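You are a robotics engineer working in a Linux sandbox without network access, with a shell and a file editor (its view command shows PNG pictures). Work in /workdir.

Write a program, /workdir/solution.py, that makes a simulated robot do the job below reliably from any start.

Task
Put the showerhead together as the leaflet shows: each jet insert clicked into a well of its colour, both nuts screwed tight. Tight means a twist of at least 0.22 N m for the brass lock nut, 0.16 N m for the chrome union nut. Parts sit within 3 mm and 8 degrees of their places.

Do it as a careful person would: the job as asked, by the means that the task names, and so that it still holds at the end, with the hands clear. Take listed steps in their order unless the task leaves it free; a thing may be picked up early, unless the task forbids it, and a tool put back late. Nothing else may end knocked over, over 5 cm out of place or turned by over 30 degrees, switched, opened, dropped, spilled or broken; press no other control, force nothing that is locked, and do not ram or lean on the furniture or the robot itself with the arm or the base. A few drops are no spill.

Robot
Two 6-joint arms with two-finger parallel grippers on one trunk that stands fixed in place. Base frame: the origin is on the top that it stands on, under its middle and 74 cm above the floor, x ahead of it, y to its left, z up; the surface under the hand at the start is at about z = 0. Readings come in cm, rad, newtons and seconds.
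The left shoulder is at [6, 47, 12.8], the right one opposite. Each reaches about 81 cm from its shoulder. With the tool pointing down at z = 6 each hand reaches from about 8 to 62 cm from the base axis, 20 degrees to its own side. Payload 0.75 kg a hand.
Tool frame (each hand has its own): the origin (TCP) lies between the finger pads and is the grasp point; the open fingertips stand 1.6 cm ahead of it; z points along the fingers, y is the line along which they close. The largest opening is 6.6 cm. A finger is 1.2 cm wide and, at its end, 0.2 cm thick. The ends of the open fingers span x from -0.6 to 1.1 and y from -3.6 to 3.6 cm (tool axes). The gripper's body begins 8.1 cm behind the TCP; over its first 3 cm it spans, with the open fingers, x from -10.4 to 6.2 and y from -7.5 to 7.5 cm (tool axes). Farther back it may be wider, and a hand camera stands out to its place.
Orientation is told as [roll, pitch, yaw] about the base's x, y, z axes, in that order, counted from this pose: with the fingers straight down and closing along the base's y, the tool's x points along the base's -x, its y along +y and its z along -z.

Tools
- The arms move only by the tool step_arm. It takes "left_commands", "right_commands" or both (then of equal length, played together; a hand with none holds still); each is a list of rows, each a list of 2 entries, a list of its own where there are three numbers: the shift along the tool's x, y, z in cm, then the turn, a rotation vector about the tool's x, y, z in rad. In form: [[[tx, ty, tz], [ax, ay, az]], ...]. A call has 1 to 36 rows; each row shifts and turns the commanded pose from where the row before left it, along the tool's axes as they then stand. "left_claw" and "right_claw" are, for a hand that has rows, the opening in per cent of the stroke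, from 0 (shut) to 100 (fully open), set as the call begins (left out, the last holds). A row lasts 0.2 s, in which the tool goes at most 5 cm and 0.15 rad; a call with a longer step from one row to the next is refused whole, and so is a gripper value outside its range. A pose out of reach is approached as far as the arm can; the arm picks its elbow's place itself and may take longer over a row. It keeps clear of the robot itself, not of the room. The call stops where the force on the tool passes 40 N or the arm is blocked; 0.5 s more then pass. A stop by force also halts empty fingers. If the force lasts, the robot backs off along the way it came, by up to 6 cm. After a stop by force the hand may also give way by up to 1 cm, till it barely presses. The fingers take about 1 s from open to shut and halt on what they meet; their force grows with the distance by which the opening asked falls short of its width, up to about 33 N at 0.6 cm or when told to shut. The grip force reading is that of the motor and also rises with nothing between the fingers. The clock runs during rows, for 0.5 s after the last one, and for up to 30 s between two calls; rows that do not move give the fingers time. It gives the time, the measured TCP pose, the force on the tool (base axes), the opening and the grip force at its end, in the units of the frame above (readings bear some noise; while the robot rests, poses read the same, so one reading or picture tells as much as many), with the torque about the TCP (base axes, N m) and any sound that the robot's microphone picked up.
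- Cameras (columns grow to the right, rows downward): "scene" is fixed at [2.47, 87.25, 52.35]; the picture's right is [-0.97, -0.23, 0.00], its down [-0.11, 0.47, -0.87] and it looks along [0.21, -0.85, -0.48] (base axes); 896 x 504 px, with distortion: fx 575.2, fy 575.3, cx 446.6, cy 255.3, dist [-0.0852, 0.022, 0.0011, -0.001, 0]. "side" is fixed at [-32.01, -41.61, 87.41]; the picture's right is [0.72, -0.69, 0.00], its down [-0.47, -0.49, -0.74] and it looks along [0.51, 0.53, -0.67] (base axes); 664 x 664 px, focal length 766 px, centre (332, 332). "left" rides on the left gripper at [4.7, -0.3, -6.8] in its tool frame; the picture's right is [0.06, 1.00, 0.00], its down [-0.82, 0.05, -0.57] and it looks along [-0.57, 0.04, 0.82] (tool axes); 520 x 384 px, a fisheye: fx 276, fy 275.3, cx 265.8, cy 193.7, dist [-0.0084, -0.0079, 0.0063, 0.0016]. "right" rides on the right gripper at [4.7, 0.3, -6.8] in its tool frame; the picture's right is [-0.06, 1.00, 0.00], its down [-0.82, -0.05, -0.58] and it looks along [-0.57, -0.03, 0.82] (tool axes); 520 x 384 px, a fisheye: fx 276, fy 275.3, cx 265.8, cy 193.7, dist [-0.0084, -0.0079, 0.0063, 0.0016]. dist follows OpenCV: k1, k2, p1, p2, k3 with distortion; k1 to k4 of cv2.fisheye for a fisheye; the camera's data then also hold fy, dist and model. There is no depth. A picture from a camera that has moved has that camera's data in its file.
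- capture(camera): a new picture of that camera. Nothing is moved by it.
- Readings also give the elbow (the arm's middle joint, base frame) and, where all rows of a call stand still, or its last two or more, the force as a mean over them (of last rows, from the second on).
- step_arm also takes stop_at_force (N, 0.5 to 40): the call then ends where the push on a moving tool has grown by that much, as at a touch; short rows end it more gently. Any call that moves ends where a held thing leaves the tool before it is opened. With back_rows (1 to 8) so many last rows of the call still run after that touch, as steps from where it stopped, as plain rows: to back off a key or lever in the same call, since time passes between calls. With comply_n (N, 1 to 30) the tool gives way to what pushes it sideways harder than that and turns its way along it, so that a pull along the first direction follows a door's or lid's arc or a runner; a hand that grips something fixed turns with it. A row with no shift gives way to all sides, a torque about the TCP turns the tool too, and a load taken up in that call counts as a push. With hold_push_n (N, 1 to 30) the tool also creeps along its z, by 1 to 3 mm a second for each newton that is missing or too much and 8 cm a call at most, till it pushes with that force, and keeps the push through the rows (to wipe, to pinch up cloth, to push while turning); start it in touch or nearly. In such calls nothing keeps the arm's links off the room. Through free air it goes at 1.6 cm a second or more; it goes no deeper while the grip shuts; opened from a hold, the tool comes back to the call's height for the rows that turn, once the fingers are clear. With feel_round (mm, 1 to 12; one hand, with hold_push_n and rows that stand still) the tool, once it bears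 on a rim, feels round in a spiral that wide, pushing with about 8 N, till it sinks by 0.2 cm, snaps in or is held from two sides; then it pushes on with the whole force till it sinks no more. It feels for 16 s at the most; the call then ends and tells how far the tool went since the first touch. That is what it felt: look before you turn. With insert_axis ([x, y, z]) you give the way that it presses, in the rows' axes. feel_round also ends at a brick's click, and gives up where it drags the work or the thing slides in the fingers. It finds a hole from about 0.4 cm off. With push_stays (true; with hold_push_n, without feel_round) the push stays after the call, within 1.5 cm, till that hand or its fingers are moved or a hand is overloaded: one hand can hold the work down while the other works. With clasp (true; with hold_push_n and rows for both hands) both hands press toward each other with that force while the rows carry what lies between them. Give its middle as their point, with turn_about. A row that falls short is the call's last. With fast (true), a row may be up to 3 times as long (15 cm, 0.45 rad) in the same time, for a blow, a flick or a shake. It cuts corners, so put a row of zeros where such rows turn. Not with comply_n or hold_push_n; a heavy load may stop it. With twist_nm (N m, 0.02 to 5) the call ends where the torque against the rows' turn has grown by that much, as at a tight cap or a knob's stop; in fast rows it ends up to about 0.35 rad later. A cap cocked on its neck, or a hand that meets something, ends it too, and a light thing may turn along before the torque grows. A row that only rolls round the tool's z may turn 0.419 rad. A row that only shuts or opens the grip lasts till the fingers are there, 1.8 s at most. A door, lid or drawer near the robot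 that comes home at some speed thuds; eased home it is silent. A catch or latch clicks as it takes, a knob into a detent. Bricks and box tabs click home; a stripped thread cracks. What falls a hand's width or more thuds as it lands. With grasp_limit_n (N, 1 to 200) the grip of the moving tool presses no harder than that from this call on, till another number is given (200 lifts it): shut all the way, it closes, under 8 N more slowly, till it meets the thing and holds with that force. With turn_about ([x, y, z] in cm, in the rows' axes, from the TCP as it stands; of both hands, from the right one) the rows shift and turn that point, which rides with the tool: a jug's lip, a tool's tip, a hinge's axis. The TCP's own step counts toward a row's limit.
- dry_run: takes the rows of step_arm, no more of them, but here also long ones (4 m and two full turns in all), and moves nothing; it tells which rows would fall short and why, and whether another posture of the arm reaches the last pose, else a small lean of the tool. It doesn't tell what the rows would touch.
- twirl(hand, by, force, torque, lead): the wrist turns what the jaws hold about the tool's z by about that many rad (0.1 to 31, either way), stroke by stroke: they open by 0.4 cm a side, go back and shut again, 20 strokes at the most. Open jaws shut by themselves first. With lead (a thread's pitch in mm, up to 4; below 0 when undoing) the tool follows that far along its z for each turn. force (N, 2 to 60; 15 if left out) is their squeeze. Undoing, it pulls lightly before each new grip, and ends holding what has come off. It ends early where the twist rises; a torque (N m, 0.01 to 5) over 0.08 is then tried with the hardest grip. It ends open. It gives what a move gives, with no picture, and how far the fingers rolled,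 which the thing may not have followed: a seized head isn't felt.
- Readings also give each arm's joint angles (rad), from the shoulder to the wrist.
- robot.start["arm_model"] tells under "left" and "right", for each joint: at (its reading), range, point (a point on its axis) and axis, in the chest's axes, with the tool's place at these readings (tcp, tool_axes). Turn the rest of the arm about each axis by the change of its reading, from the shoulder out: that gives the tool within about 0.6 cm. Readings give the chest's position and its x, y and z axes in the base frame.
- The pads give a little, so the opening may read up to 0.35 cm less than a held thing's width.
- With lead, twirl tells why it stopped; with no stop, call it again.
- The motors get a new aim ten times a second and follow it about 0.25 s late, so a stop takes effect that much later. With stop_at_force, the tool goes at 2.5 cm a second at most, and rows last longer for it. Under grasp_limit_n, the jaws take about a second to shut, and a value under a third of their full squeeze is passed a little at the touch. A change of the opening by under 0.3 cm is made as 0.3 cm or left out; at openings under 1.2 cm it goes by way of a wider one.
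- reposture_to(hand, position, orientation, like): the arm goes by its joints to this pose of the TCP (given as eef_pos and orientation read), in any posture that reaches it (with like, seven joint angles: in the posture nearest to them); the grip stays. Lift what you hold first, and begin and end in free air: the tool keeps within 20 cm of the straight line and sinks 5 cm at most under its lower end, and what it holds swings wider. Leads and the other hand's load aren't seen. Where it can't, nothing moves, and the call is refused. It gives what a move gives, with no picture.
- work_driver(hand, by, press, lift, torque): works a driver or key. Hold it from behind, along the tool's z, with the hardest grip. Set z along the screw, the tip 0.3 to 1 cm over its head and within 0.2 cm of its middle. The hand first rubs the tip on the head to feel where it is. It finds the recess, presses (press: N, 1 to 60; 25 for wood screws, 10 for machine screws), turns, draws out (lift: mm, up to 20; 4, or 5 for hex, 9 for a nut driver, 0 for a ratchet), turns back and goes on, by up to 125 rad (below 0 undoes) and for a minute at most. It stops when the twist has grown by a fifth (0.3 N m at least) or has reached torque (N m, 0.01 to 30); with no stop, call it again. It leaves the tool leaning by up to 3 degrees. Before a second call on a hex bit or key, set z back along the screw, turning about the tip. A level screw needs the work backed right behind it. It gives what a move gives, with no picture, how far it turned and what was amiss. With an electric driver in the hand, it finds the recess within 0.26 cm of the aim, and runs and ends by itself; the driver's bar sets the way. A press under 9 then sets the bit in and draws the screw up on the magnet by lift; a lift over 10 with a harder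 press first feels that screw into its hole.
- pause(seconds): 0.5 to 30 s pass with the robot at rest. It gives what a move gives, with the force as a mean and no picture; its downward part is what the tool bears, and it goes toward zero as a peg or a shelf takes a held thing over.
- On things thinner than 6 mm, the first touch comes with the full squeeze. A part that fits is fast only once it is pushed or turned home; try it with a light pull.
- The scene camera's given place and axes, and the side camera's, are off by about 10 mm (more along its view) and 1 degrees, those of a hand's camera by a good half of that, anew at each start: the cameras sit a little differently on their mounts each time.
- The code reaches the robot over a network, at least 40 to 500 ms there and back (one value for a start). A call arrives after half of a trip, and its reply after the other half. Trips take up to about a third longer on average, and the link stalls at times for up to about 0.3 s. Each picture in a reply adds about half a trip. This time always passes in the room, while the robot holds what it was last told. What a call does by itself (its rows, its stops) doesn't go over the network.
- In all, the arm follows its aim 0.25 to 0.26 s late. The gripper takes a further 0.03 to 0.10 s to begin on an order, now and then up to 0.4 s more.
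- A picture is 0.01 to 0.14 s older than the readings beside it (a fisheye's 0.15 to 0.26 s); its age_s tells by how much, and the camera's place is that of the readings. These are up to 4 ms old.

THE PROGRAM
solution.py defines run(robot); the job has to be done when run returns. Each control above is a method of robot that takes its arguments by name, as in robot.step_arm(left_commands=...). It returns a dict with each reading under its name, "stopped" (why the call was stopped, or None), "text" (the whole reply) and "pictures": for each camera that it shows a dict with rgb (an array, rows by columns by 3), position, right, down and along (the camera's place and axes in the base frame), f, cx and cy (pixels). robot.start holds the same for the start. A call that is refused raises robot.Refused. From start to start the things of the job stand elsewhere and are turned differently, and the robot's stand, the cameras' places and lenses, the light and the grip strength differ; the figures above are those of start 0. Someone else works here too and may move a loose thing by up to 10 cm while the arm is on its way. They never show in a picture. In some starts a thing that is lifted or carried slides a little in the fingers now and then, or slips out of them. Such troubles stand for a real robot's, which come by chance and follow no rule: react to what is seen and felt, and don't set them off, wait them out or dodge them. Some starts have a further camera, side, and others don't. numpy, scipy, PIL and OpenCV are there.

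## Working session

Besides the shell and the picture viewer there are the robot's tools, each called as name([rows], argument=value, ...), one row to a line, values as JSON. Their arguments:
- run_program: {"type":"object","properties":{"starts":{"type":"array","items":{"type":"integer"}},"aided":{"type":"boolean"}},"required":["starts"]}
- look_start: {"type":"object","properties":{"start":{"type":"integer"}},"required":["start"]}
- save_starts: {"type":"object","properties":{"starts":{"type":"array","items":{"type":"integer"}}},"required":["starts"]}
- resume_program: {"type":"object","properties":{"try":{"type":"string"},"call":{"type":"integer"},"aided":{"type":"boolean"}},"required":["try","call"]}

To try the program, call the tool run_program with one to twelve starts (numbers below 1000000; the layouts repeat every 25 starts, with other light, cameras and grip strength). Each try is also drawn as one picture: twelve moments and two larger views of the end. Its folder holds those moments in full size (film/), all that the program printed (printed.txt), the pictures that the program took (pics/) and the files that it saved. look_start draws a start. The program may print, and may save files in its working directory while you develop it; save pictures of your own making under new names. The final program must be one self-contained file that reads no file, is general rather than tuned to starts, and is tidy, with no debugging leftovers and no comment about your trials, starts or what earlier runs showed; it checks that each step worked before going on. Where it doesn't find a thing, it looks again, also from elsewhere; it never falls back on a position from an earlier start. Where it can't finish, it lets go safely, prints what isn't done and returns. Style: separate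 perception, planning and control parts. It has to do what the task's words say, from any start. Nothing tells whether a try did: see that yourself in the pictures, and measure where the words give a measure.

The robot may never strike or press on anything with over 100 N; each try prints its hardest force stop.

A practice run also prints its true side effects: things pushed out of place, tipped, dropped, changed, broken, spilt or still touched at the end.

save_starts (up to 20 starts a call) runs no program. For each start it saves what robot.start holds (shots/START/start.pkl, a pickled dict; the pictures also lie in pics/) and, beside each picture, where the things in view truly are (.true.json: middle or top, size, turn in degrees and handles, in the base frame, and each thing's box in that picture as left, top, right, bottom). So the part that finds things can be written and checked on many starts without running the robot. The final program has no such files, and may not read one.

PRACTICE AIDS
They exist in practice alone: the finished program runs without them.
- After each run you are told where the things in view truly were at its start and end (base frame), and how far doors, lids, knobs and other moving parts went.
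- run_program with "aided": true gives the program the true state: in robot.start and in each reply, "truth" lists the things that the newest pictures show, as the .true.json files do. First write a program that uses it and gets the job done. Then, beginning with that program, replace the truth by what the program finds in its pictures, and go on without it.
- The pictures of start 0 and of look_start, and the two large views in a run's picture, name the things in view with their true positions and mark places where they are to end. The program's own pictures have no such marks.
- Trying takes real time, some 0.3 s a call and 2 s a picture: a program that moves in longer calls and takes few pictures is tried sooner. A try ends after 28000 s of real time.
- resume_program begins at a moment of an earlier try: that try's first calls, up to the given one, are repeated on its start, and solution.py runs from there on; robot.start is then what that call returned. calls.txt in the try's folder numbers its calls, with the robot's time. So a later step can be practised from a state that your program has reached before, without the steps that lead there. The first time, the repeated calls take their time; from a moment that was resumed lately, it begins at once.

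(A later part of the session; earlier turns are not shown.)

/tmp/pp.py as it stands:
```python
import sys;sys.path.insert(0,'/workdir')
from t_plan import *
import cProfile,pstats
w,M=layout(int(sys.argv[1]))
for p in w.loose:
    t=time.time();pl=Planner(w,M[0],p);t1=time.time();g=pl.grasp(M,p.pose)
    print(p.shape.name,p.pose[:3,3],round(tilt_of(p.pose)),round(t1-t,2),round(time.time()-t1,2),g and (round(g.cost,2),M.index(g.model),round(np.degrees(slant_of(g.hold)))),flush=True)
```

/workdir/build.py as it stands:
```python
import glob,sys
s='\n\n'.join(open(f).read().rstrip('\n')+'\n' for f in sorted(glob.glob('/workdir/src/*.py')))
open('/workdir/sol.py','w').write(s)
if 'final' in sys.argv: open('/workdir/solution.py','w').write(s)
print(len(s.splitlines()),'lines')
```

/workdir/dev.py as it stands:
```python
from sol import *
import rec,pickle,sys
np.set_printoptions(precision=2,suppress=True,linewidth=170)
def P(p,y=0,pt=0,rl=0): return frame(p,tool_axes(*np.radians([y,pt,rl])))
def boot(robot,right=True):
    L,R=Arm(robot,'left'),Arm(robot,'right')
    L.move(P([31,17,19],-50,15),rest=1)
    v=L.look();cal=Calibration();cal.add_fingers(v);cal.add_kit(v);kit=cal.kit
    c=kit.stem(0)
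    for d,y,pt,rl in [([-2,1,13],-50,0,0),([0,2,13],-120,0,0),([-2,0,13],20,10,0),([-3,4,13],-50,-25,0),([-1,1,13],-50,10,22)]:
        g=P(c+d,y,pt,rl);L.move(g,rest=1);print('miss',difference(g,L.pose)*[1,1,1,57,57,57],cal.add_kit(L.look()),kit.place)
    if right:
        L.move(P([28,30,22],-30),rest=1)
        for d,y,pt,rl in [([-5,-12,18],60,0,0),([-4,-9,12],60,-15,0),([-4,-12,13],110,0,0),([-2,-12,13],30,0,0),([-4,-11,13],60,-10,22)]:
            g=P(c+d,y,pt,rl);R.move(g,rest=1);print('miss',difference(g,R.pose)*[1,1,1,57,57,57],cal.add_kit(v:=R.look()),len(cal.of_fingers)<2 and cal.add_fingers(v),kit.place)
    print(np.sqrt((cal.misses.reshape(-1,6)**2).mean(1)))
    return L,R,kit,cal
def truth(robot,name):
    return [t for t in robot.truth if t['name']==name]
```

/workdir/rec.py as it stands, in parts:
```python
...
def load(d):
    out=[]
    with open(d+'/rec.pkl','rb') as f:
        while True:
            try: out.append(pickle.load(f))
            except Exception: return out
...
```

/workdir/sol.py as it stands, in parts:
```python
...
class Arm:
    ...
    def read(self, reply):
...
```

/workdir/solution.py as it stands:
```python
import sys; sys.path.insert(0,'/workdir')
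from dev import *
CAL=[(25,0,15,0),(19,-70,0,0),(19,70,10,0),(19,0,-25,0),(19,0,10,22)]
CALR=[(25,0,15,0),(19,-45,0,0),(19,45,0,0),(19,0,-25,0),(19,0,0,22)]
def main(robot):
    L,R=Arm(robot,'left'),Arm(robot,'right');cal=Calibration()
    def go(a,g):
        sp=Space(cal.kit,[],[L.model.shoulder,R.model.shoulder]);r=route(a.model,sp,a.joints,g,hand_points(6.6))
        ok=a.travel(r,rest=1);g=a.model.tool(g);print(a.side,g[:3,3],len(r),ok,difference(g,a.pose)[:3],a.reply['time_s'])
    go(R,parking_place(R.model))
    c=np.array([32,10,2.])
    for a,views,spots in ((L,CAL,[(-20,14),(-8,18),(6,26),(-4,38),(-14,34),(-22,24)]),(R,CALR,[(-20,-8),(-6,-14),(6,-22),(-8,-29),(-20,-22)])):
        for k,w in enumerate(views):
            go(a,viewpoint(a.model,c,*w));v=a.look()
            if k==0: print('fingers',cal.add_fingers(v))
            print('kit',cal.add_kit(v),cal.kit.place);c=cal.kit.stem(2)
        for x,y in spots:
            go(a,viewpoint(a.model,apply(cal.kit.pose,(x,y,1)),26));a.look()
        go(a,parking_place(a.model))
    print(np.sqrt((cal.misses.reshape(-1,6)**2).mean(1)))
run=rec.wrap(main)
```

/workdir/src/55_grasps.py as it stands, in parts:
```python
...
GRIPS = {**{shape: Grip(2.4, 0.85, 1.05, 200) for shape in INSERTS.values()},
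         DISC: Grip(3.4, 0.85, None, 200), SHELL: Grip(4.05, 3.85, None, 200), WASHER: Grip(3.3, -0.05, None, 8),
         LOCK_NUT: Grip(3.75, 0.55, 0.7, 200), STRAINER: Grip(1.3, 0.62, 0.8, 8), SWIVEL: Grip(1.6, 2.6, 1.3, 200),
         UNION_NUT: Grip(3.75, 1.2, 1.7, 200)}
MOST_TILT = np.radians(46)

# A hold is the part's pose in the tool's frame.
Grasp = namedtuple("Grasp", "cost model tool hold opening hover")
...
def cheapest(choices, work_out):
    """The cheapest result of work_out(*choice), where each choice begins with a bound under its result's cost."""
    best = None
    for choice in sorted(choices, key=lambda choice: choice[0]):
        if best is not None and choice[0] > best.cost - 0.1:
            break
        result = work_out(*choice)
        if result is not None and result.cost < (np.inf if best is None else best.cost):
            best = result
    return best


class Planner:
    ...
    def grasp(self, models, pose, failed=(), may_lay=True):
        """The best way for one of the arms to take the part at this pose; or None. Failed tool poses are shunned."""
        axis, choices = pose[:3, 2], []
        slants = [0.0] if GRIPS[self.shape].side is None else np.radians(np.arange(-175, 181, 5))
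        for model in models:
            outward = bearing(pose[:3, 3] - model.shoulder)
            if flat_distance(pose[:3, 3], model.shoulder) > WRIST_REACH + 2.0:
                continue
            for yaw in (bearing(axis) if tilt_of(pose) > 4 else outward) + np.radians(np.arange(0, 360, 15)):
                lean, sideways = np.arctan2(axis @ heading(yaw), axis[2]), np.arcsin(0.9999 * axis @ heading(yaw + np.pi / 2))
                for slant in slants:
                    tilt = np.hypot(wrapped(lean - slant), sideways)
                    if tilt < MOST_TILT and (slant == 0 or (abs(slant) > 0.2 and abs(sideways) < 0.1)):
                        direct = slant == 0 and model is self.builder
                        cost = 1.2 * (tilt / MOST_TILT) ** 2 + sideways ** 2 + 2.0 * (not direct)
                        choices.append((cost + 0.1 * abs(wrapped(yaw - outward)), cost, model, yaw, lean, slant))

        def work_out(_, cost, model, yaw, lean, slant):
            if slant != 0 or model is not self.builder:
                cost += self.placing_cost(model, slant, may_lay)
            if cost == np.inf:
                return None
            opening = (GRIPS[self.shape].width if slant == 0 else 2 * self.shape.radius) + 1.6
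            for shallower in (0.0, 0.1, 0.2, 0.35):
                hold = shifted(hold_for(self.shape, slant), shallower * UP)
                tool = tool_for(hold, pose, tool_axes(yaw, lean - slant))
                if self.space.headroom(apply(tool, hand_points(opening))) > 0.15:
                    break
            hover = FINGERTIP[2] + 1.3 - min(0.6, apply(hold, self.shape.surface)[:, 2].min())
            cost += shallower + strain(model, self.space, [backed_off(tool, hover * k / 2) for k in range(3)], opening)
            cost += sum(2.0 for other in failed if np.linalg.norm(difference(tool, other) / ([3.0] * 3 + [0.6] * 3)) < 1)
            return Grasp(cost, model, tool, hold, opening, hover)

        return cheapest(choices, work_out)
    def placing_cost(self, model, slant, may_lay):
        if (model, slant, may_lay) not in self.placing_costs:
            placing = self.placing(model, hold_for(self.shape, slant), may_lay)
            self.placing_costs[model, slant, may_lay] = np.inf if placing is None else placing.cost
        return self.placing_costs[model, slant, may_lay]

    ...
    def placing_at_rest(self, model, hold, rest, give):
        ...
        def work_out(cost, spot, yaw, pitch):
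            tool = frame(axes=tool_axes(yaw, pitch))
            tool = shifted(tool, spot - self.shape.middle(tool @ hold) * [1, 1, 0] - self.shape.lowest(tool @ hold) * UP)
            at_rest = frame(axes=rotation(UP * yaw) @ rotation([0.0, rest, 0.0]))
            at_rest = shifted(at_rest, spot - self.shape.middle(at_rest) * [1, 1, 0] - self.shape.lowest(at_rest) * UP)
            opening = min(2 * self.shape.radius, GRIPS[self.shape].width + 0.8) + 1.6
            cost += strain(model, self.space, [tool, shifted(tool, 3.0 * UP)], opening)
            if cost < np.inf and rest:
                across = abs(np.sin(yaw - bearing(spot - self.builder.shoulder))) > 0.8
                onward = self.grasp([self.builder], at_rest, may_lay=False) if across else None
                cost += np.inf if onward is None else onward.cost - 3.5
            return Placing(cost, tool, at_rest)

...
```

```bash
cd /workdir; python3 - <<'EOF'
s=open('src/55_grasps.py').read()
s=s.replace('''MOST_TILT = np.radians(46)
''','''MOST_TILT = np.radians(46)
SLANTS = np.radians([0, 20, 35, 46, 54, 62, 70, 80, 90, 105, 120, 135, 150])
''')
s=s.replace('''        slants = [0.0] if GRIPS[self.shape].side is None else np.radians(np.arange(-175, 181, 5))
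''','''        slants = [0.0] if GRIPS[self.shape].side is None else np.r_[SLANTS, -SLANTS[1:]]
''')
s=s.replace('''                        direct = slant == 0 and model is self.builder
                        cost = 1.2 * (tilt / MOST_TILT) ** 2 + sideways ** 2 + 2.0 * (not direct)
''','''                        cost = (1.2 * (tilt / MOST_TILT) ** 2 + sideways ** 2
                                + (3.0 if slant else 0.0 if model is self.builder else 2.0))
''')
s=s.replace('''            if slant != 0 or model is not self.builder:
                cost += self.placing_cost(model, slant, may_lay)
            if cost == np.inf:
                return None
''','''            if self.placing_costs.get((model, slant, may_lay)) == np.inf:
                return None
''')
s=s.replace('''            return Grasp(cost, model, tool, hold, opening, hover)
''','''            if cost < np.inf and (slant != 0 or model is not self.builder):
                cost += self.placing_cost(model, slant, may_lay)
            return Grasp(cost, model, tool, hold, opening, hover)
''')
s=s.replace('''                onward = self.grasp([self.builder], at_rest, may_lay=False) if across else None
                cost += np.inf if onward is None else onward.cost - 3.5
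''','''                onward = self.grasp([self.builder], at_rest, may_lay=False) if across else None
                cost += np.inf if onward is None else max(0.0, onward.cost - 5.0)
''')
open('src/55_grasps.py','w').write(s)
EOF
python3 build.py; for i in 1 2 4; do timeout 60 python3 /tmp/pp.py $i | grep -v ' 0 0.0. 0.0. '; done
```

```text
1460 lines
spreader disc [38.6 39.5  0.9] 0 0.0 0.0 (np.float64(0.0), 0, 0)
back shell [ 39.2  -11.5    0.95] 0 0.0 0.0 None
rubber washer [41.5  22.5   1.83] 0 0.0 0.0 (np.float64(0.0), 0, 0)
red strainer [ 7.7  23.9   0.01] 0 0.0 0.01 (np.float64(0.0), 0, 0)
brass swivel [28.8  44.52  1.41] 98 0.0 18.37 (np.float64(7.69), 0, -105)
orange jet insert [14.1   2.9   0.05] 0 0.0 0.01 (np.float64(0.0), 0, 0)
green jet insert [28.   -2.5   0.95] 0 0.0 0.01 (np.float64(0.0), 0, 0)
orange jet insert [18.88 -1.9   0.58] 30 0.0 0.01 (np.float64(0.69), 0, 0)
green jet insert [ 21.6  -19.2    0.95] 0 0.0 0.07 (np.float64(2.81), 1, 0)
orange jet insert [20.8  14.4   0.95] 0 0.0 0.0 (np.float64(0.0), 0, 0)
green jet insert [20.7   9.6   0.95] 0 0.0 0.01 (np.float64(0.0), 0, 0)
brass lock nut [26.3 35.9  0.9] 0 0.0 0.01 (np.float64(0.0), 0, 0)
chrome union nut [23.4 23.5  0.9] 0 0.0 0.0 (np.float64(0.0), 0, 0)
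spreader disc [39.  32.5  0.9] 0 0.0 0.0 (np.float64(0.0), 0, 0)
back shell [ 39.2  -11.5    0.95] 0 0.0 0.0 None
rubber washer [41.5  22.5   1.83] 0 0.0 0.0 (np.float64(0.0), 0, 0)
red strainer [15.4  22.7   0.01] 0 0.0 0.01 (np.float64(0.0), 0, 0)
brass swivel [27.5 30.8  0.9] 0 0.0 0.0 (np.float64(0.0), 0, 0)
orange jet insert [19.    1.1   0.59] 32 0.0 0.03 (np.float64(0.9), 0, 0)
green jet insert [ 23.   -19.3    0.95] 0 0.0 0.07 (np.float64(3.02), 1, 0)
orange jet insert [18.75  6.3   1.2 ] 90 0.0 1.88 (np.float64(4.98), 0, -62)
green jet insert [20.3  16.3   0.95] 0 0.0 0.0 (np.float64(0.0), 0, 0)
orange jet insert [ 31.   -21.64   0.57] 29 0.0 0.15 (np.float64(4.37), 1, -20)
green jet insert [28.8  -2.9   0.95] 0 0.0 0.01 (np.float64(0.0), 0, 0)
brass lock nut [29.2 22.8  0.9] 0 0.0 0.01 (np.float64(0.0), 0, 0)
chrome union nut [22.1 39.5  0.9] 0 0.0 0.01 (np.float64(0.0), 0, 0)
spreader disc [39.4 38.2  0.9] 0 0.0 0.0 (np.float64(0.0), 0, 0)
back shell [ 39.2  -11.5    0.95] 0 0.0 0.0 None
rubber washer [41.5  22.5   1.83] 0 0.0 0.0 (np.float64(0.0), 0, 0)
red strainer [26.4  29.5   0.91] 0 0.0 0.01 (np.float64(0.0), 0, 0)
brass swivel [15.48 35.8   1.41] 98 0.0 5.53 (np.float64(10.08), 0, -120)
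orange jet insert [8.   4.8  0.05] 0 0.0 0.15 (np.float64(2.95), 0, 0)
green jet insert [ 30.9  -21.77   0.45] 27 0.0 0.13 (np.float64(3.81), 1, -20)
orange jet insert [18.75 -9.2   0.46] 28 0.0 0.01 (np.float64(0.6), 0, 0)
green jet insert [ 28.4  -12.     0.95] 0 0.0 0.07 (np.float64(2.39), 1, 0)
orange jet insert [27.   -4.3   0.95] 0 0.0 0.01 (np.float64(0.0), 0, 0)
green jet insert [ 25.3  -15.8    0.95] 0 0.0 0.07 (np.float64(2.4), 1, 0)
brass lock nut [20.  29.7  0.9] 0 0.0 0.01 (np.float64(0.0), 0, 0)
chrome union nut [12.7 26.3  0. ] 0 0.0 0.01 (np.float64(0.0), 0, 0)
```

```bash
cd /workdir; sed -i 's/if best is not None and choice\[0\] > best.cost - 0.1:/if best is not None and choice[0] > 0.93 * best.cost - 0.05:/' src/55_grasps.py; python3 build.py; timeout 500 python3 -u t_plan.py
```

```text
1460 lines
0 2.2 ins(8,1,t0) Ls-20a20c3.8>(10,16,t0b6) Ls-0a0c0.0 | she(34,-12,t0) Rs-0a0c3.8>(20,-6,t0b0) Ls-0a0c0.0
1 45.4 ins(19,-2,t30) Ls-0a30c0.7 | she(39,-12,t0) Rs-0a0c4.2>(25,-4,t0b0) Ls-0a0c0.0 | swi(29,45,t98) Ls-105a7c7.3>(30,39,t98b7) Ls-54a44c5.7>(30,38,t0b38) Ls-0a0c0.0
2 4.4 ins(19,1,t32) Ls-0a32c0.9 | ins(31,-22,t29) Rs-20a9c4.1>(22,0,t0b6) Ls-0a0c0.0 | ins(19,6,t90) Ls-62a28c4.9>(16,10,t0b34) Ls-0a0c0.0 | she(39,-12,t0) Rs-0a0c4.2>(25,-4,t0b0) Ls-0a0c0.0
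3 7.7 ins(31,-22,t31) Rs-20a11c4.1>(22,0,t0b6) Ls-0a0c0.0 | ins(18,-19,t90) Rs54a36c5.4>(22,0,t0b26) Ls-0a0c0.0 | ins(18,6,t90) Ls-62a28c4.9>(16,10,t0b34) Ls-0a0c0.0 | she(41,-10,t0) Rs-0a0c4.2>(25,-4,t0b0) Ls-0a0c0.0
4 28.2 ins(19,-9,t28) Ls-0a28c0.6 | ins(31,-22,t27) Rs-20a7c3.8>(22,2,t0b6) Ls-0a0c0.0 | ins(8,5,t0) Ls-0a0c2.9 | she(39,-12,t0) Rs-0a0c4.2>(25,-4,t0b0) Ls-0a0c0.0 | swi(15,36,t98) Ls-135a37c9.2>(21,26,t98b30) Ls-54a44c5.7>(22,27,t0b38) Ls-0a0c0.0
5 1.1 she(39,-12,t0) Rs-0a0c4.2>(25,-4,t0b0) Ls-0a0c0.0 | nut(22,48,t0) Ls-0a0c1.5
6 44.2 she(39,-12,t0) Rs-0a0c4.2>(25,-4,t0b0) Ls-0a0c0.0 | swi(35,45,t98) Ls-105a7c7.3>(36,39,t98b7) Ls-54a44c5.8>(36,38,t0b38) Ls-0a0c0.0
7 31.9 ins(18,-14,t90) Rs62a28c5.1>(22,2,t0b34) Ls-0a0c0.0 | she(39,-12,t0) Rs-0a0c4.2>(25,-4,t0b0) Ls-0a0c0.0 | nut(21,46,t0) Ls-0a0c1.6 | swi(16,24,t98) Ls-54a44c5.7>(16,24,t0b38) Ls-0a0c0.0
8 1.3 ins(28,-22,t42) Rs-35a7c4.1>(22,2,t0b21) Ls-0a0c0.0 | she(39,-12,t0) Rs-0a0c4.2>(25,-4,t0b0) Ls-0a0c0.0
9 1.3 ins(23,-22,t27) Rs-20a7c3.8>(22,2,t0b6) Ls-0a0c0.0 | ins(9,3,t0) Ls-0a0c1.5 | she(39,-12,t0) Rs-0a0c4.2>(25,-4,t0b0) Ls-0a0c0.0
10 0.9 she(39,-12,t0) Rs-0a0c4.2>(25,-4,t0b0) Ls-0a0c0.0 | swi(28,50,t0) Ls-0a0c3.5
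11 1.3 she(39,-12,t0) Rs-0a0c4.2>(25,-4,t0b0) Ls-0a0c0.0 | str(24,41,t44) Ls-46a2c4.0>(31,45,t0b12) Ls-0a0c0.1
12 28.5 dis(40,41,t9) Ls-0a9c0.1 | she(39,-12,t0) Rs-0a0c4.2>(25,-4,t0b0) Ls-0a0c0.0 | nut(27,42,t19) Ls-0a19c0.4 | str(19,27,t29) Ls-0a29c0.7 | swi(17,38,t98) Ls-120a22c8.9>(26,31,t98b14) Ls-54a44c5.7>(25,30,t0b38) Ls-0a0c0.0
13 6.4 ins(19,-6,t31) Ls-0a31c0.7 | ins(18,11,t90) Ls54a36c4.8>(16,10,t0b26) Ls-0a0c0.0 | ins(30,-23,t90) Rs-90a0c7.0>(23,2,t90b0) Ls62a28c4.8>(22,2,t0b34) Ls-0a0c0.0 | she(39,-12,t0) Rs-0a0c4.2>(25,-4,t0b0) Ls-0a0c0.0 | nut(18,34,t17) Ls-0a17c0.3
14 1.1 ins(28,-22,t26) Rs-20a6c3.8>(22,2,t0b6) Ls-0a0c0.0 | she(39,-12,t0) Rs-0a0c4.2>(25,-4,t0b0) Ls-0a0c0.0 | nut(24,42,t17) Ls-0a17c0.3
15 0.9 she(39,-12,t0) Rs-0a0c4.2>(25,-4,t0b0) Ls-0a0c0.0
16 1.1 she(39,-12,t0) Rs-0a0c4.2>(25,-4,t0b0) Ls-0a0c0.0 | nut(10,34,t0) Ls-20a20c3.6>(13,24,t0b6) Ls-0a0c0.0
17 1.1 ins(26,-22,t30) Rs-20a10c3.8>(22,2,t0b6) Ls-0a0c0.0 | she(40,-7,t0) Rs-0a0c4.2>(25,-4,t0b0) Ls-0a0c0.0
18 30.7 ins(18,-23,t90) Rs54a36c5.2>(22,2,t0b26) Ls-0a0c0.0 | dis(40,41,t8) Ls-0a8c0.1 | she(39,-12,t0) Rs-0a0c4.2>(25,-4,t0b0) Ls-0a0c0.0 | swi(15,35,t98) Ls-120a22c7.8>(24,29,t98b14) Ls-54a44c5.7>(24,28,t0b38) Ls-0a0c0.0
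19 1.2 she(39,-12,t0) Rs-0a0c4.2>(25,-4,t0b0) Ls-0a0c0.0
20 4.6 ins(21,-22,t28) Rs-20a8c4.1>(22,3,t0b6) Ls-0a0c0.0 | ins(18,-1,t90) Ls-62a28c5.0>(16,10,t0b34) Ls-0a0c0.0 | she(39,-12,t0) Rs-0a0c4.2>(25,-4,t0b0) Ls-0a0c0.0
21 4.5 ins(19,16,t33) Ls-0a33c0.8 | ins(19,4,t90) Ls-62a28c4.9>(16,10,t0b34) Ls-0a0c0.0 | she(39,-12,t0) Rs-0a0c4.2>(25,-4,t0b0) Ls-0a0c0.0
22 0.8 ins(19,12,t29) Ls-0a29c0.7 | she(39,-12,t0) Rs-0a0c4.2>(25,-4,t0b0) Ls-0a0c0.0 | nut(25,41,t23) Ls-0a23c0.5
23 1.1 ins(19,-17,t31) Rs-0a31c3.1>(22,2,t0b0) Ls-0a0c0.0 | she(40,-9,t0) Rs-0a0c4.2>(25,-4,t0b0) Ls-0a0c0.0 | nut(19,30,t23) Ls-0a23c0.5
24 1.9 ins(8,-1,t0) Ls-20a20c3.7>(16,10,t0b6) Ls-0a0c0.0 | she(39,-12,t0) Rs-0a0c4.2>(25,-4,t0b0) Ls-0a0c0.0
```

```bash
cd /workdir
ls runs; cat runs/014*/out.txt | cut -c1-190 | head -70
```

```text
003_start13
004_start0
005_start13
005_start4
005_start7
006_start9
007_start1
007_start13
008_start10
008_start5
009_start5
010_start10
011_start10
012_start10
013_start10
014_start10
015_start26
015_start27
015_start28
015_start29
015_start32
015_start36
015_start37
015_start38
015_start39
015_start43
015_start46
015_start47
 settle [ 0.04 -0.04  0.05]
  [8] shut: tip [33.78  9.47  8.14] F [ 0.92 -1.45  0.05] T [0.08, 0.17, -0.05] open 3.64 grip 32.8 None []
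   roll 1.186 [0.01, 0.01, 0.08] [ 1.58 -2.6   0.06] [-0.08 -0.12  8.18] 3.64 
   roll 2.387 [0.11, 0.07, 0.04] [ 0.46 -0.26 -0.03] [ 0.   -0.04  8.17] 3.64 
   roll 3.591 [0.03, -0.05, 0.06] [ 0.09  0.26 -0.29] [-0.    0.04  8.21] 3.64 
   roll 4.797 [0.05, -0.07, 0.04] [ 0.66 -0.61 -0.06] [ 0.05 -0.03  8.23] 3.64 
([34.2, 9.8, 8.8], 0, -32.0)
 settle [-0.08  0.01  0.06]
  [18] shut: tip [33.78  9.59  7.9 ] F [ 0.27 -1.13  3.2 ] T [-0.01, 0.07, 0.03] open 3.67 grip 32.3 None []
   roll 1.194 [0.28, 0.16, 0.05] [ 0.7  -1.17  2.04] [0.17 0.05 7.87] 3.67 
   roll 2.396 [-0.1, 0.18, 0.0] [ 0.24 -1.19  2.11] [ 0.11 -0.04  7.83] 3.67 
   roll 3.587 [-0.01, 0.13, 0.05] [-0.55 -0.31  7.13] [-0.02 -0.01  7.8 ] 3.67 
   roll 4.794 [-0.12, -0.04, 0.04] [-2.88  2.21  2.24] [-0.04  0.11  7.79] 3.67 
([34.2, 10.0, 8.7], 0, 54.0)
 settle [-0.03 -0.01  0.05]
  [30] shut: tip [33.75  9.62  7.9 ] F [ 2.09 -2.36  0.17] T [0.08, 0.05, -0.02] open 3.71 grip 32.9 None []
   roll 1.197 [0.01, 0.08, 0.02] [ 0.78 -1.74  0.31] [-0.1   0.08  7.93] 3.71 
   roll 2.392 [0.12, 0.05, 0.04] [ 1.95 -2.41  0.11] [-0.1   0.05  7.89] 3.71 
   roll 3.594 [0.06, -0.05, 0.06] [ 0.78 -0.52 -0.11] [-0.1   0.15  7.93] 3.71 
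   roll 4.793 [0.0, -0.03, 0.09] [ 0.82 -1.43 -0.16] [-0.07  0.09  7.96] 3.71 
([34.1, 10.0, 8.6], 0, 140.0)
 settle [ 0.01  0.01 -0.04]
  [44] shut: tip [33.71  9.55  7.87] F [ 1.51 -1.75 -0.1 ] T [0.06, -0.02, 0.05] open 3.67 grip 33.2 None []
   roll 1.198 [-0.13, -0.06, 0.01] [-0.37  0.28  0.08] [-0.13  0.03  7.88] 3.67 
   roll 2.395 [0.03, 0.04, 0.04] [ 0.18 -0.69 -0.17] [-0.13 -0.02  7.91] 3.67 
   roll 3.595 [0.24, 0.32, 0.03] [ 0.76 -1.13  0.45] [-0.07  0.02  7.9 ] 3.67 
   roll 4.461 [-0.02, -0.04, -0.04] [-1.2  1.6  1. ] [-0.14  0.11  7.9 ] 3.67 ['stopped in row 10 (left hand): the torque grew by the amou
 settle [-0.04  0.01 -0.09]
   slow 0.021 0.25 3.71 
   slow 0.06 0.33 3.71 
   slow 0.111 0.3 3.67 
   slow 0.178 0.22 3.67 
   slow 0.239 0.07 3.64 
   slow 0.276 0.15 3.6 
   slow 0.309 0.35 3.6 
   slow 0.359 0.4 3.6 
([34.1, 9.9, 8.5], 0, -122.0) ([33.0, 9.9, 4.6], 0, -91.0)
   slow 0.393 0.5 3.6 
   slow 0.432 0.53 3.6 
   slow 0.472 0.64 3.6 
   slow 0.525 0.61 3.64 
   slow 0.586 0.51 3.67 
   slow 0.637 0.47 3.67 
   slow 0.702 0.36 3.71 
   slow 0.761 0.3 3.67 
([34.1, 9.9, 8.5], 0, -128.0) ([33.0, 9.9, 4.6], 0, -91.0)
   slow 0.825 0.2 3.67 
   slow 0.891 0.07 3.64 
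   slow 0.93 0.18 3.6 
   slow 0.955 0.33 3.6 
   slow 0.995 0.44 3.6 
   slow 1.029 0.53 3.6 
   slow 1.084 0.53 3.64 
   slow 1.133 0.51 3.67 
([34.1, 9.9, 8.5], 0, -128.0) ([33.0, 9.9, 4.6], 0, -91.0)
   slow 1.195 0.43 3.67 
   slow 1.275 0.14 3.64 
   slow 1.321 0.19 3.6 
   slow 1.364 0.22 3.57 
   slow 1.4 0.4 3.57 
   slow 1.441 0.48 3.57 
   slow 1.488 0.46 3.57 
   slow 1.593 -0.01 3.39 
([34.3, 9.7, 8.6], 1, -129.0) ([33.2, 9.7, 4.7], 1, -92.0)
real 432 cpu 6
```

```bash
cd /workdir; cat runs/010*/out.txt | cut -c1-170 | grep -v '^miss' | head -60; python3 - <<'EOF'
import rec,glob
L=rec.load(glob.glob('runs/014*')[0])
seen=set()
for n,k,r in L:
    if n=='step_arm':
        s=r.get('stopped')
        if s not in seen: seen.add(s);print(repr(s),[x for x in r if 'left' in x or x in('sound','heard')]);print(r['text'][:900] if s else '')
EOF
```

```text
[0.29 0.31 0.33 0.38 0.5  0.22 0.31 0.51 0.55 0.41 0.25 0.27 0.28]
back shell seen [ 38.84 -11.46   3.33] 0.67 ([39.2, -11.5, 3.3], 0, -90.0)
  settle [0.04 0.04 0.19] 1
  settle [-0.04  0.04  0.1 ] 4
  [32] down: tip [ 38.81 -11.57   4.69] F [ 0.1  2.7 -0.4] T [-0.03, 0.06, -0.03] open 5.6 grip 0.1 None []
  [33] shut: tip [ 38.91 -11.52   4.79] F [ 1.58  1.62 -0.02] T [-0.02, 0.01, -0.03] open 3.99 grip 32.4 None []
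  [34] lifted: tip [ 39.02 -11.43   8.72] F [ 0.9 -0.6 -2. ] T [0.07, -0.04, 0.0] open 3.99 grip 33.3 None []
  in hand [0.24 0.08 5.3 ] [-0.31 -0.34] -> [0.39 0.03 5.35] [-0.24 -0.34] 0.69 [ 38.97 -11.42   7.31] ([39.3, -11.4, 7.2], 0, -90.0)
  [37] shell: tip [ 38.92 -11.46   4.86] F [0.73 0.42 0.2 ] T [-0.07, 0.04, 0.01] open 3.99 grip 32.6 None []
    foot [ 38.9  -11.46   1.1 ]
  [38] open: tip [ 38.94 -11.44   4.82] F [ 0.04 -0.08  0.65] T [-0.03, 0.05, 0.0] open 5.0 grip 0.1 None []
  left at [ 38.9  -11.42   0.97] 0.4 0.68 ([39.2, -11.4, 3.3], 0, -74.0)
orange jet insert seen [20.67 11.07  1.87] 0.98 ([21.1, 11.0, 1.9], 0, 89.0)
  settle [-0.03 -0.08 -0.11] 7
  settle [-0.1   0.05 -0.  ] 2
  [54] down: tip [20.74 11.09  1.77] F [ 0.8 -1.5 -0.9] T [0.0, -0.01, 0.01] open 3.99 grip 0.0 None []
  [55] shut: tip [20.67 11.03  1.83] F [ 0.61 -0.75 -0.15] T [-0.01, -0.04, -0.02] open 2.24 grip 33.1 None []
  [56] lifted: tip [20.7  10.83  5.81] F [-0.2  0.3 -1. ] T [-0.04, -0.05, 0.0] open 2.24 grip 33.0 None []
  in hand [ 0.34 -0.07  2.45] [-0.28  0.15] -> [0.23 0.   2.45] [-0.34  0.24] 0.89 [20.67 10.77  5.92] ([21.1, 10.8, 5.9], 0, 89.0)
well 1 [35.89 13.78  2.  ] [2.12 3.74 1.4 ]
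  in hand [0.23 0.   2.45] [-0.34  0.24] -> [0.23 0.01 2.45] [-0.49 -0.02] 0.85 [35.89 13.86  4.53] ([36.3, 13.8, 4.5], 1, 38.0)
  settle [-0.01 -0.05  0.07] 3
  [63] above: tip [35.95 13.93  3.07] F [ 1.9 -1.7 -1.4] T [-0.05, -0.03, 0.04] open 2.24 grip 32.6 None []
  truth [35.91 13.83  3.18] ([36.3, 13.8, 3.1], 1, 37.0)
  [65] down: tip [36.08 13.85  3.08] F [ 0.35 -0.4   0.47] T [0.0, 0.05, 0.05] open 2.24 grip 32.8 None []
    foot [36.05 13.74  2.23]
  [66] down: tip [36.18 13.71  2.93] F [0.15 0.02 0.88] T [0.02, 0.04, 0.0] open 2.24 grip 32.7 None []
    foot [36.15 13.6   2.09]
  [67] down: tip [36.17 13.7   2.79] F [-1.19  1.44  4.59] T [0.03, 0.04, 0.02] open 2.24 grip 32.7 None []
    foot [36.14 13.59  1.95]
  [68] down: tip [36.2  13.68  2.76] F [-2.84  3.62 10.44] T [0.01, 0.08, 0.02] open 2.24 grip 32.6 None []
    foot [36.17 13.57  1.92]
  [69] down: tip [36.27 13.64  2.74] F [-5.22  4.99 15.31] T [0.05, 0.09, 0.0] open 2.24 grip 33.2 None []
    foot [36.24 13.52  1.9 ]
  [70] down: tip [36.25 13.66  2.37] F [-3.74  3.95 15.36] T [0.12, 0.04, -0.01] open 2.24 grip 33.4 None []
    foot [36.22 13.55  1.53]
  [71] open: tip [36.22 13.69  2.46] F [-0.8   0.99  0.07] T [-0.1, -0.04, 0.01] open 3.36 grip 0.1 None []
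  left at [36.05 13.51  1.44] 1.3 0.79 ([36.5, 13.6, 2.5], 0, 39.0)
orange jet insert seen [15.46  4.22  0.93] 0.99 ([15.9, 4.3, 1.0], 0, -137.0)
  settle [-0.02 -0.07  0.16] 3
  settle [ 0.02 -0.03  0.08] 2
  [82] down: tip [15.42  4.33  0.75] F [0.3 1.3 0.8] T [0.0, 0.01, 0.02] open 3.95 grip 0.1 None []
  [83] shut: tip [15.41  4.32  0.75] F [0.24 0.84 3.62] T [0.0, 0.01, -0.01] open 2.24 grip 32.9 None []
  [84] lifted: tip [15.3   4.22  4.66] F [ 0.  -1.4 -2. ] T [-0.04, -0.03, -0.02] open 2.24 grip 32.8 None []
  in hand [0.22 0.01 2.37] [-0.31  0.34] -> [0.16 0.   2.33] [-0.38  0.36] 0.87 [15.29  4.1   4.91] ([15.7, 4.2, 4.9], 0, -137.0)
well 3 [29.47 10.    2.  ] [-4.3  -0.03  1.4 ]
  in hand [0.16 0.   2.33] [-0.38  0.36] -> [0.2  0.01 2.29] [-0.69  0.15] 0.87 [29.18 10.12  4.89] ([29.7, 10.1, 4.8], 1, -58.0)
  settle [ 0.05  0.01 -0.07] 6
  [94] above: tip [29.28  9.98  3.06] F [ 0.8 -0.5  0. ] T [0.02, 0.03, 0.0] open 2.24 grip 33.0 None []
  truth [29.42 10.    3.32] ([29.8, 10.0, 3.3], 0, -59.0)
  [96] down: tip [29.3   9.75  2.7 ] F [-0.01  0.05  0.53] T [0.04, 0.02, 0.01] open 2.24 grip 33.3 None []
    foot [29.45  9.76  2.01]
  [97] push 5: tip [29.33  9.75  2.66] F [-0.8   1.75  6.6 ] T [-0.05, 0.0, 0.0] open 2.24 grip 33.2 None []
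    foot [29.47  9.75  1.97]
  [98] push 12: tip [29.51  9.86  2.23] F [-1.6   3.32 11.31] T [0.18, 0.11, 0.0] open 2.24 grip 33.0 None []
    foot [29.66  9.86  1.54]
  [99] push 20: tip [29.47  9.88  2.1 ] F [-5.15  8.45 19.28] T [0.28, 0.18, 0.0] open 2.24 grip 33.0 None ['heard: snap']
    foot [29.62  9.88  1.41]
  [100] push 28: tip [29.51  9.86  2.01] F [-7.54 12.11 26.75] T [0.35, 0.2, -0.03] open 2.24 grip 32.7 None []
    foot [29.66  9.87  1.32]
None ['left_eef_pos', 'left_orientation', 'left_contact_force', 'left_mean force', 'left_torque', 'left_gripper_width', 'left_finger_force', 'left_joint angles', 'left_elbow', "left joints allow a turn about the tool's z of"]

'stopped in row 10 (left hand): the torque grew by the amount asked; the commanded pose is now the measured one' ['left_eef_pos', 'left_orientation', 'left_contact_force', 'left_torque', 'left_gripper_width', 'left_finger_force', 'left_joint angles', 'left_elbow', "left joints allow a turn about the tool's z of", 'stopped in row 10 (left hand)']
time_s: 595.2
left_eef_pos: [33.94, 9.54, 9.45]
left_orientation: [0.005, 0.052, -2.986]
left_contact_force: [-1.2, 1.6, 1.0]
left_torque: [-0.02, -0.04, -0.04]
left_gripper_width: 3.67
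left_finger_force: 32.7
left_joint angles: [0.949, 0.41, 0.0, 1.449, -0.047, 1.255, -2.025]
left_elbow: [16.1, 32.8, 37.9]
right_eef_pos: [29.65, -32.12, 22.24]
right_orientation: [0.021, -0.023, 0.529]
right_contact_force: [-0.3, 0.7, 0.6]
right_torque: [-0.01, 0.01, -0.01]
right_gripper_width: 5.0
right_finger_force: 0.1
right_joint angles: [0.546, -0.278, 0.0, 1.885, 0.021, 1.511, 0.016]
right_elbow: [3.9, -48.28, 43.31]
left joints allow a turn about the tool's z of: [1.047, -5.061]
chest position: [0.0, -0.01, 12.8]
chest axes: [[1.0, 0.0, 0.0], [0.0, 1.0, 0.0], [0.0, 0.0, 1.0]]
stopped in row 10 (left hand): the torque grew by the amount asked; the commanded pose is now the measured one
```

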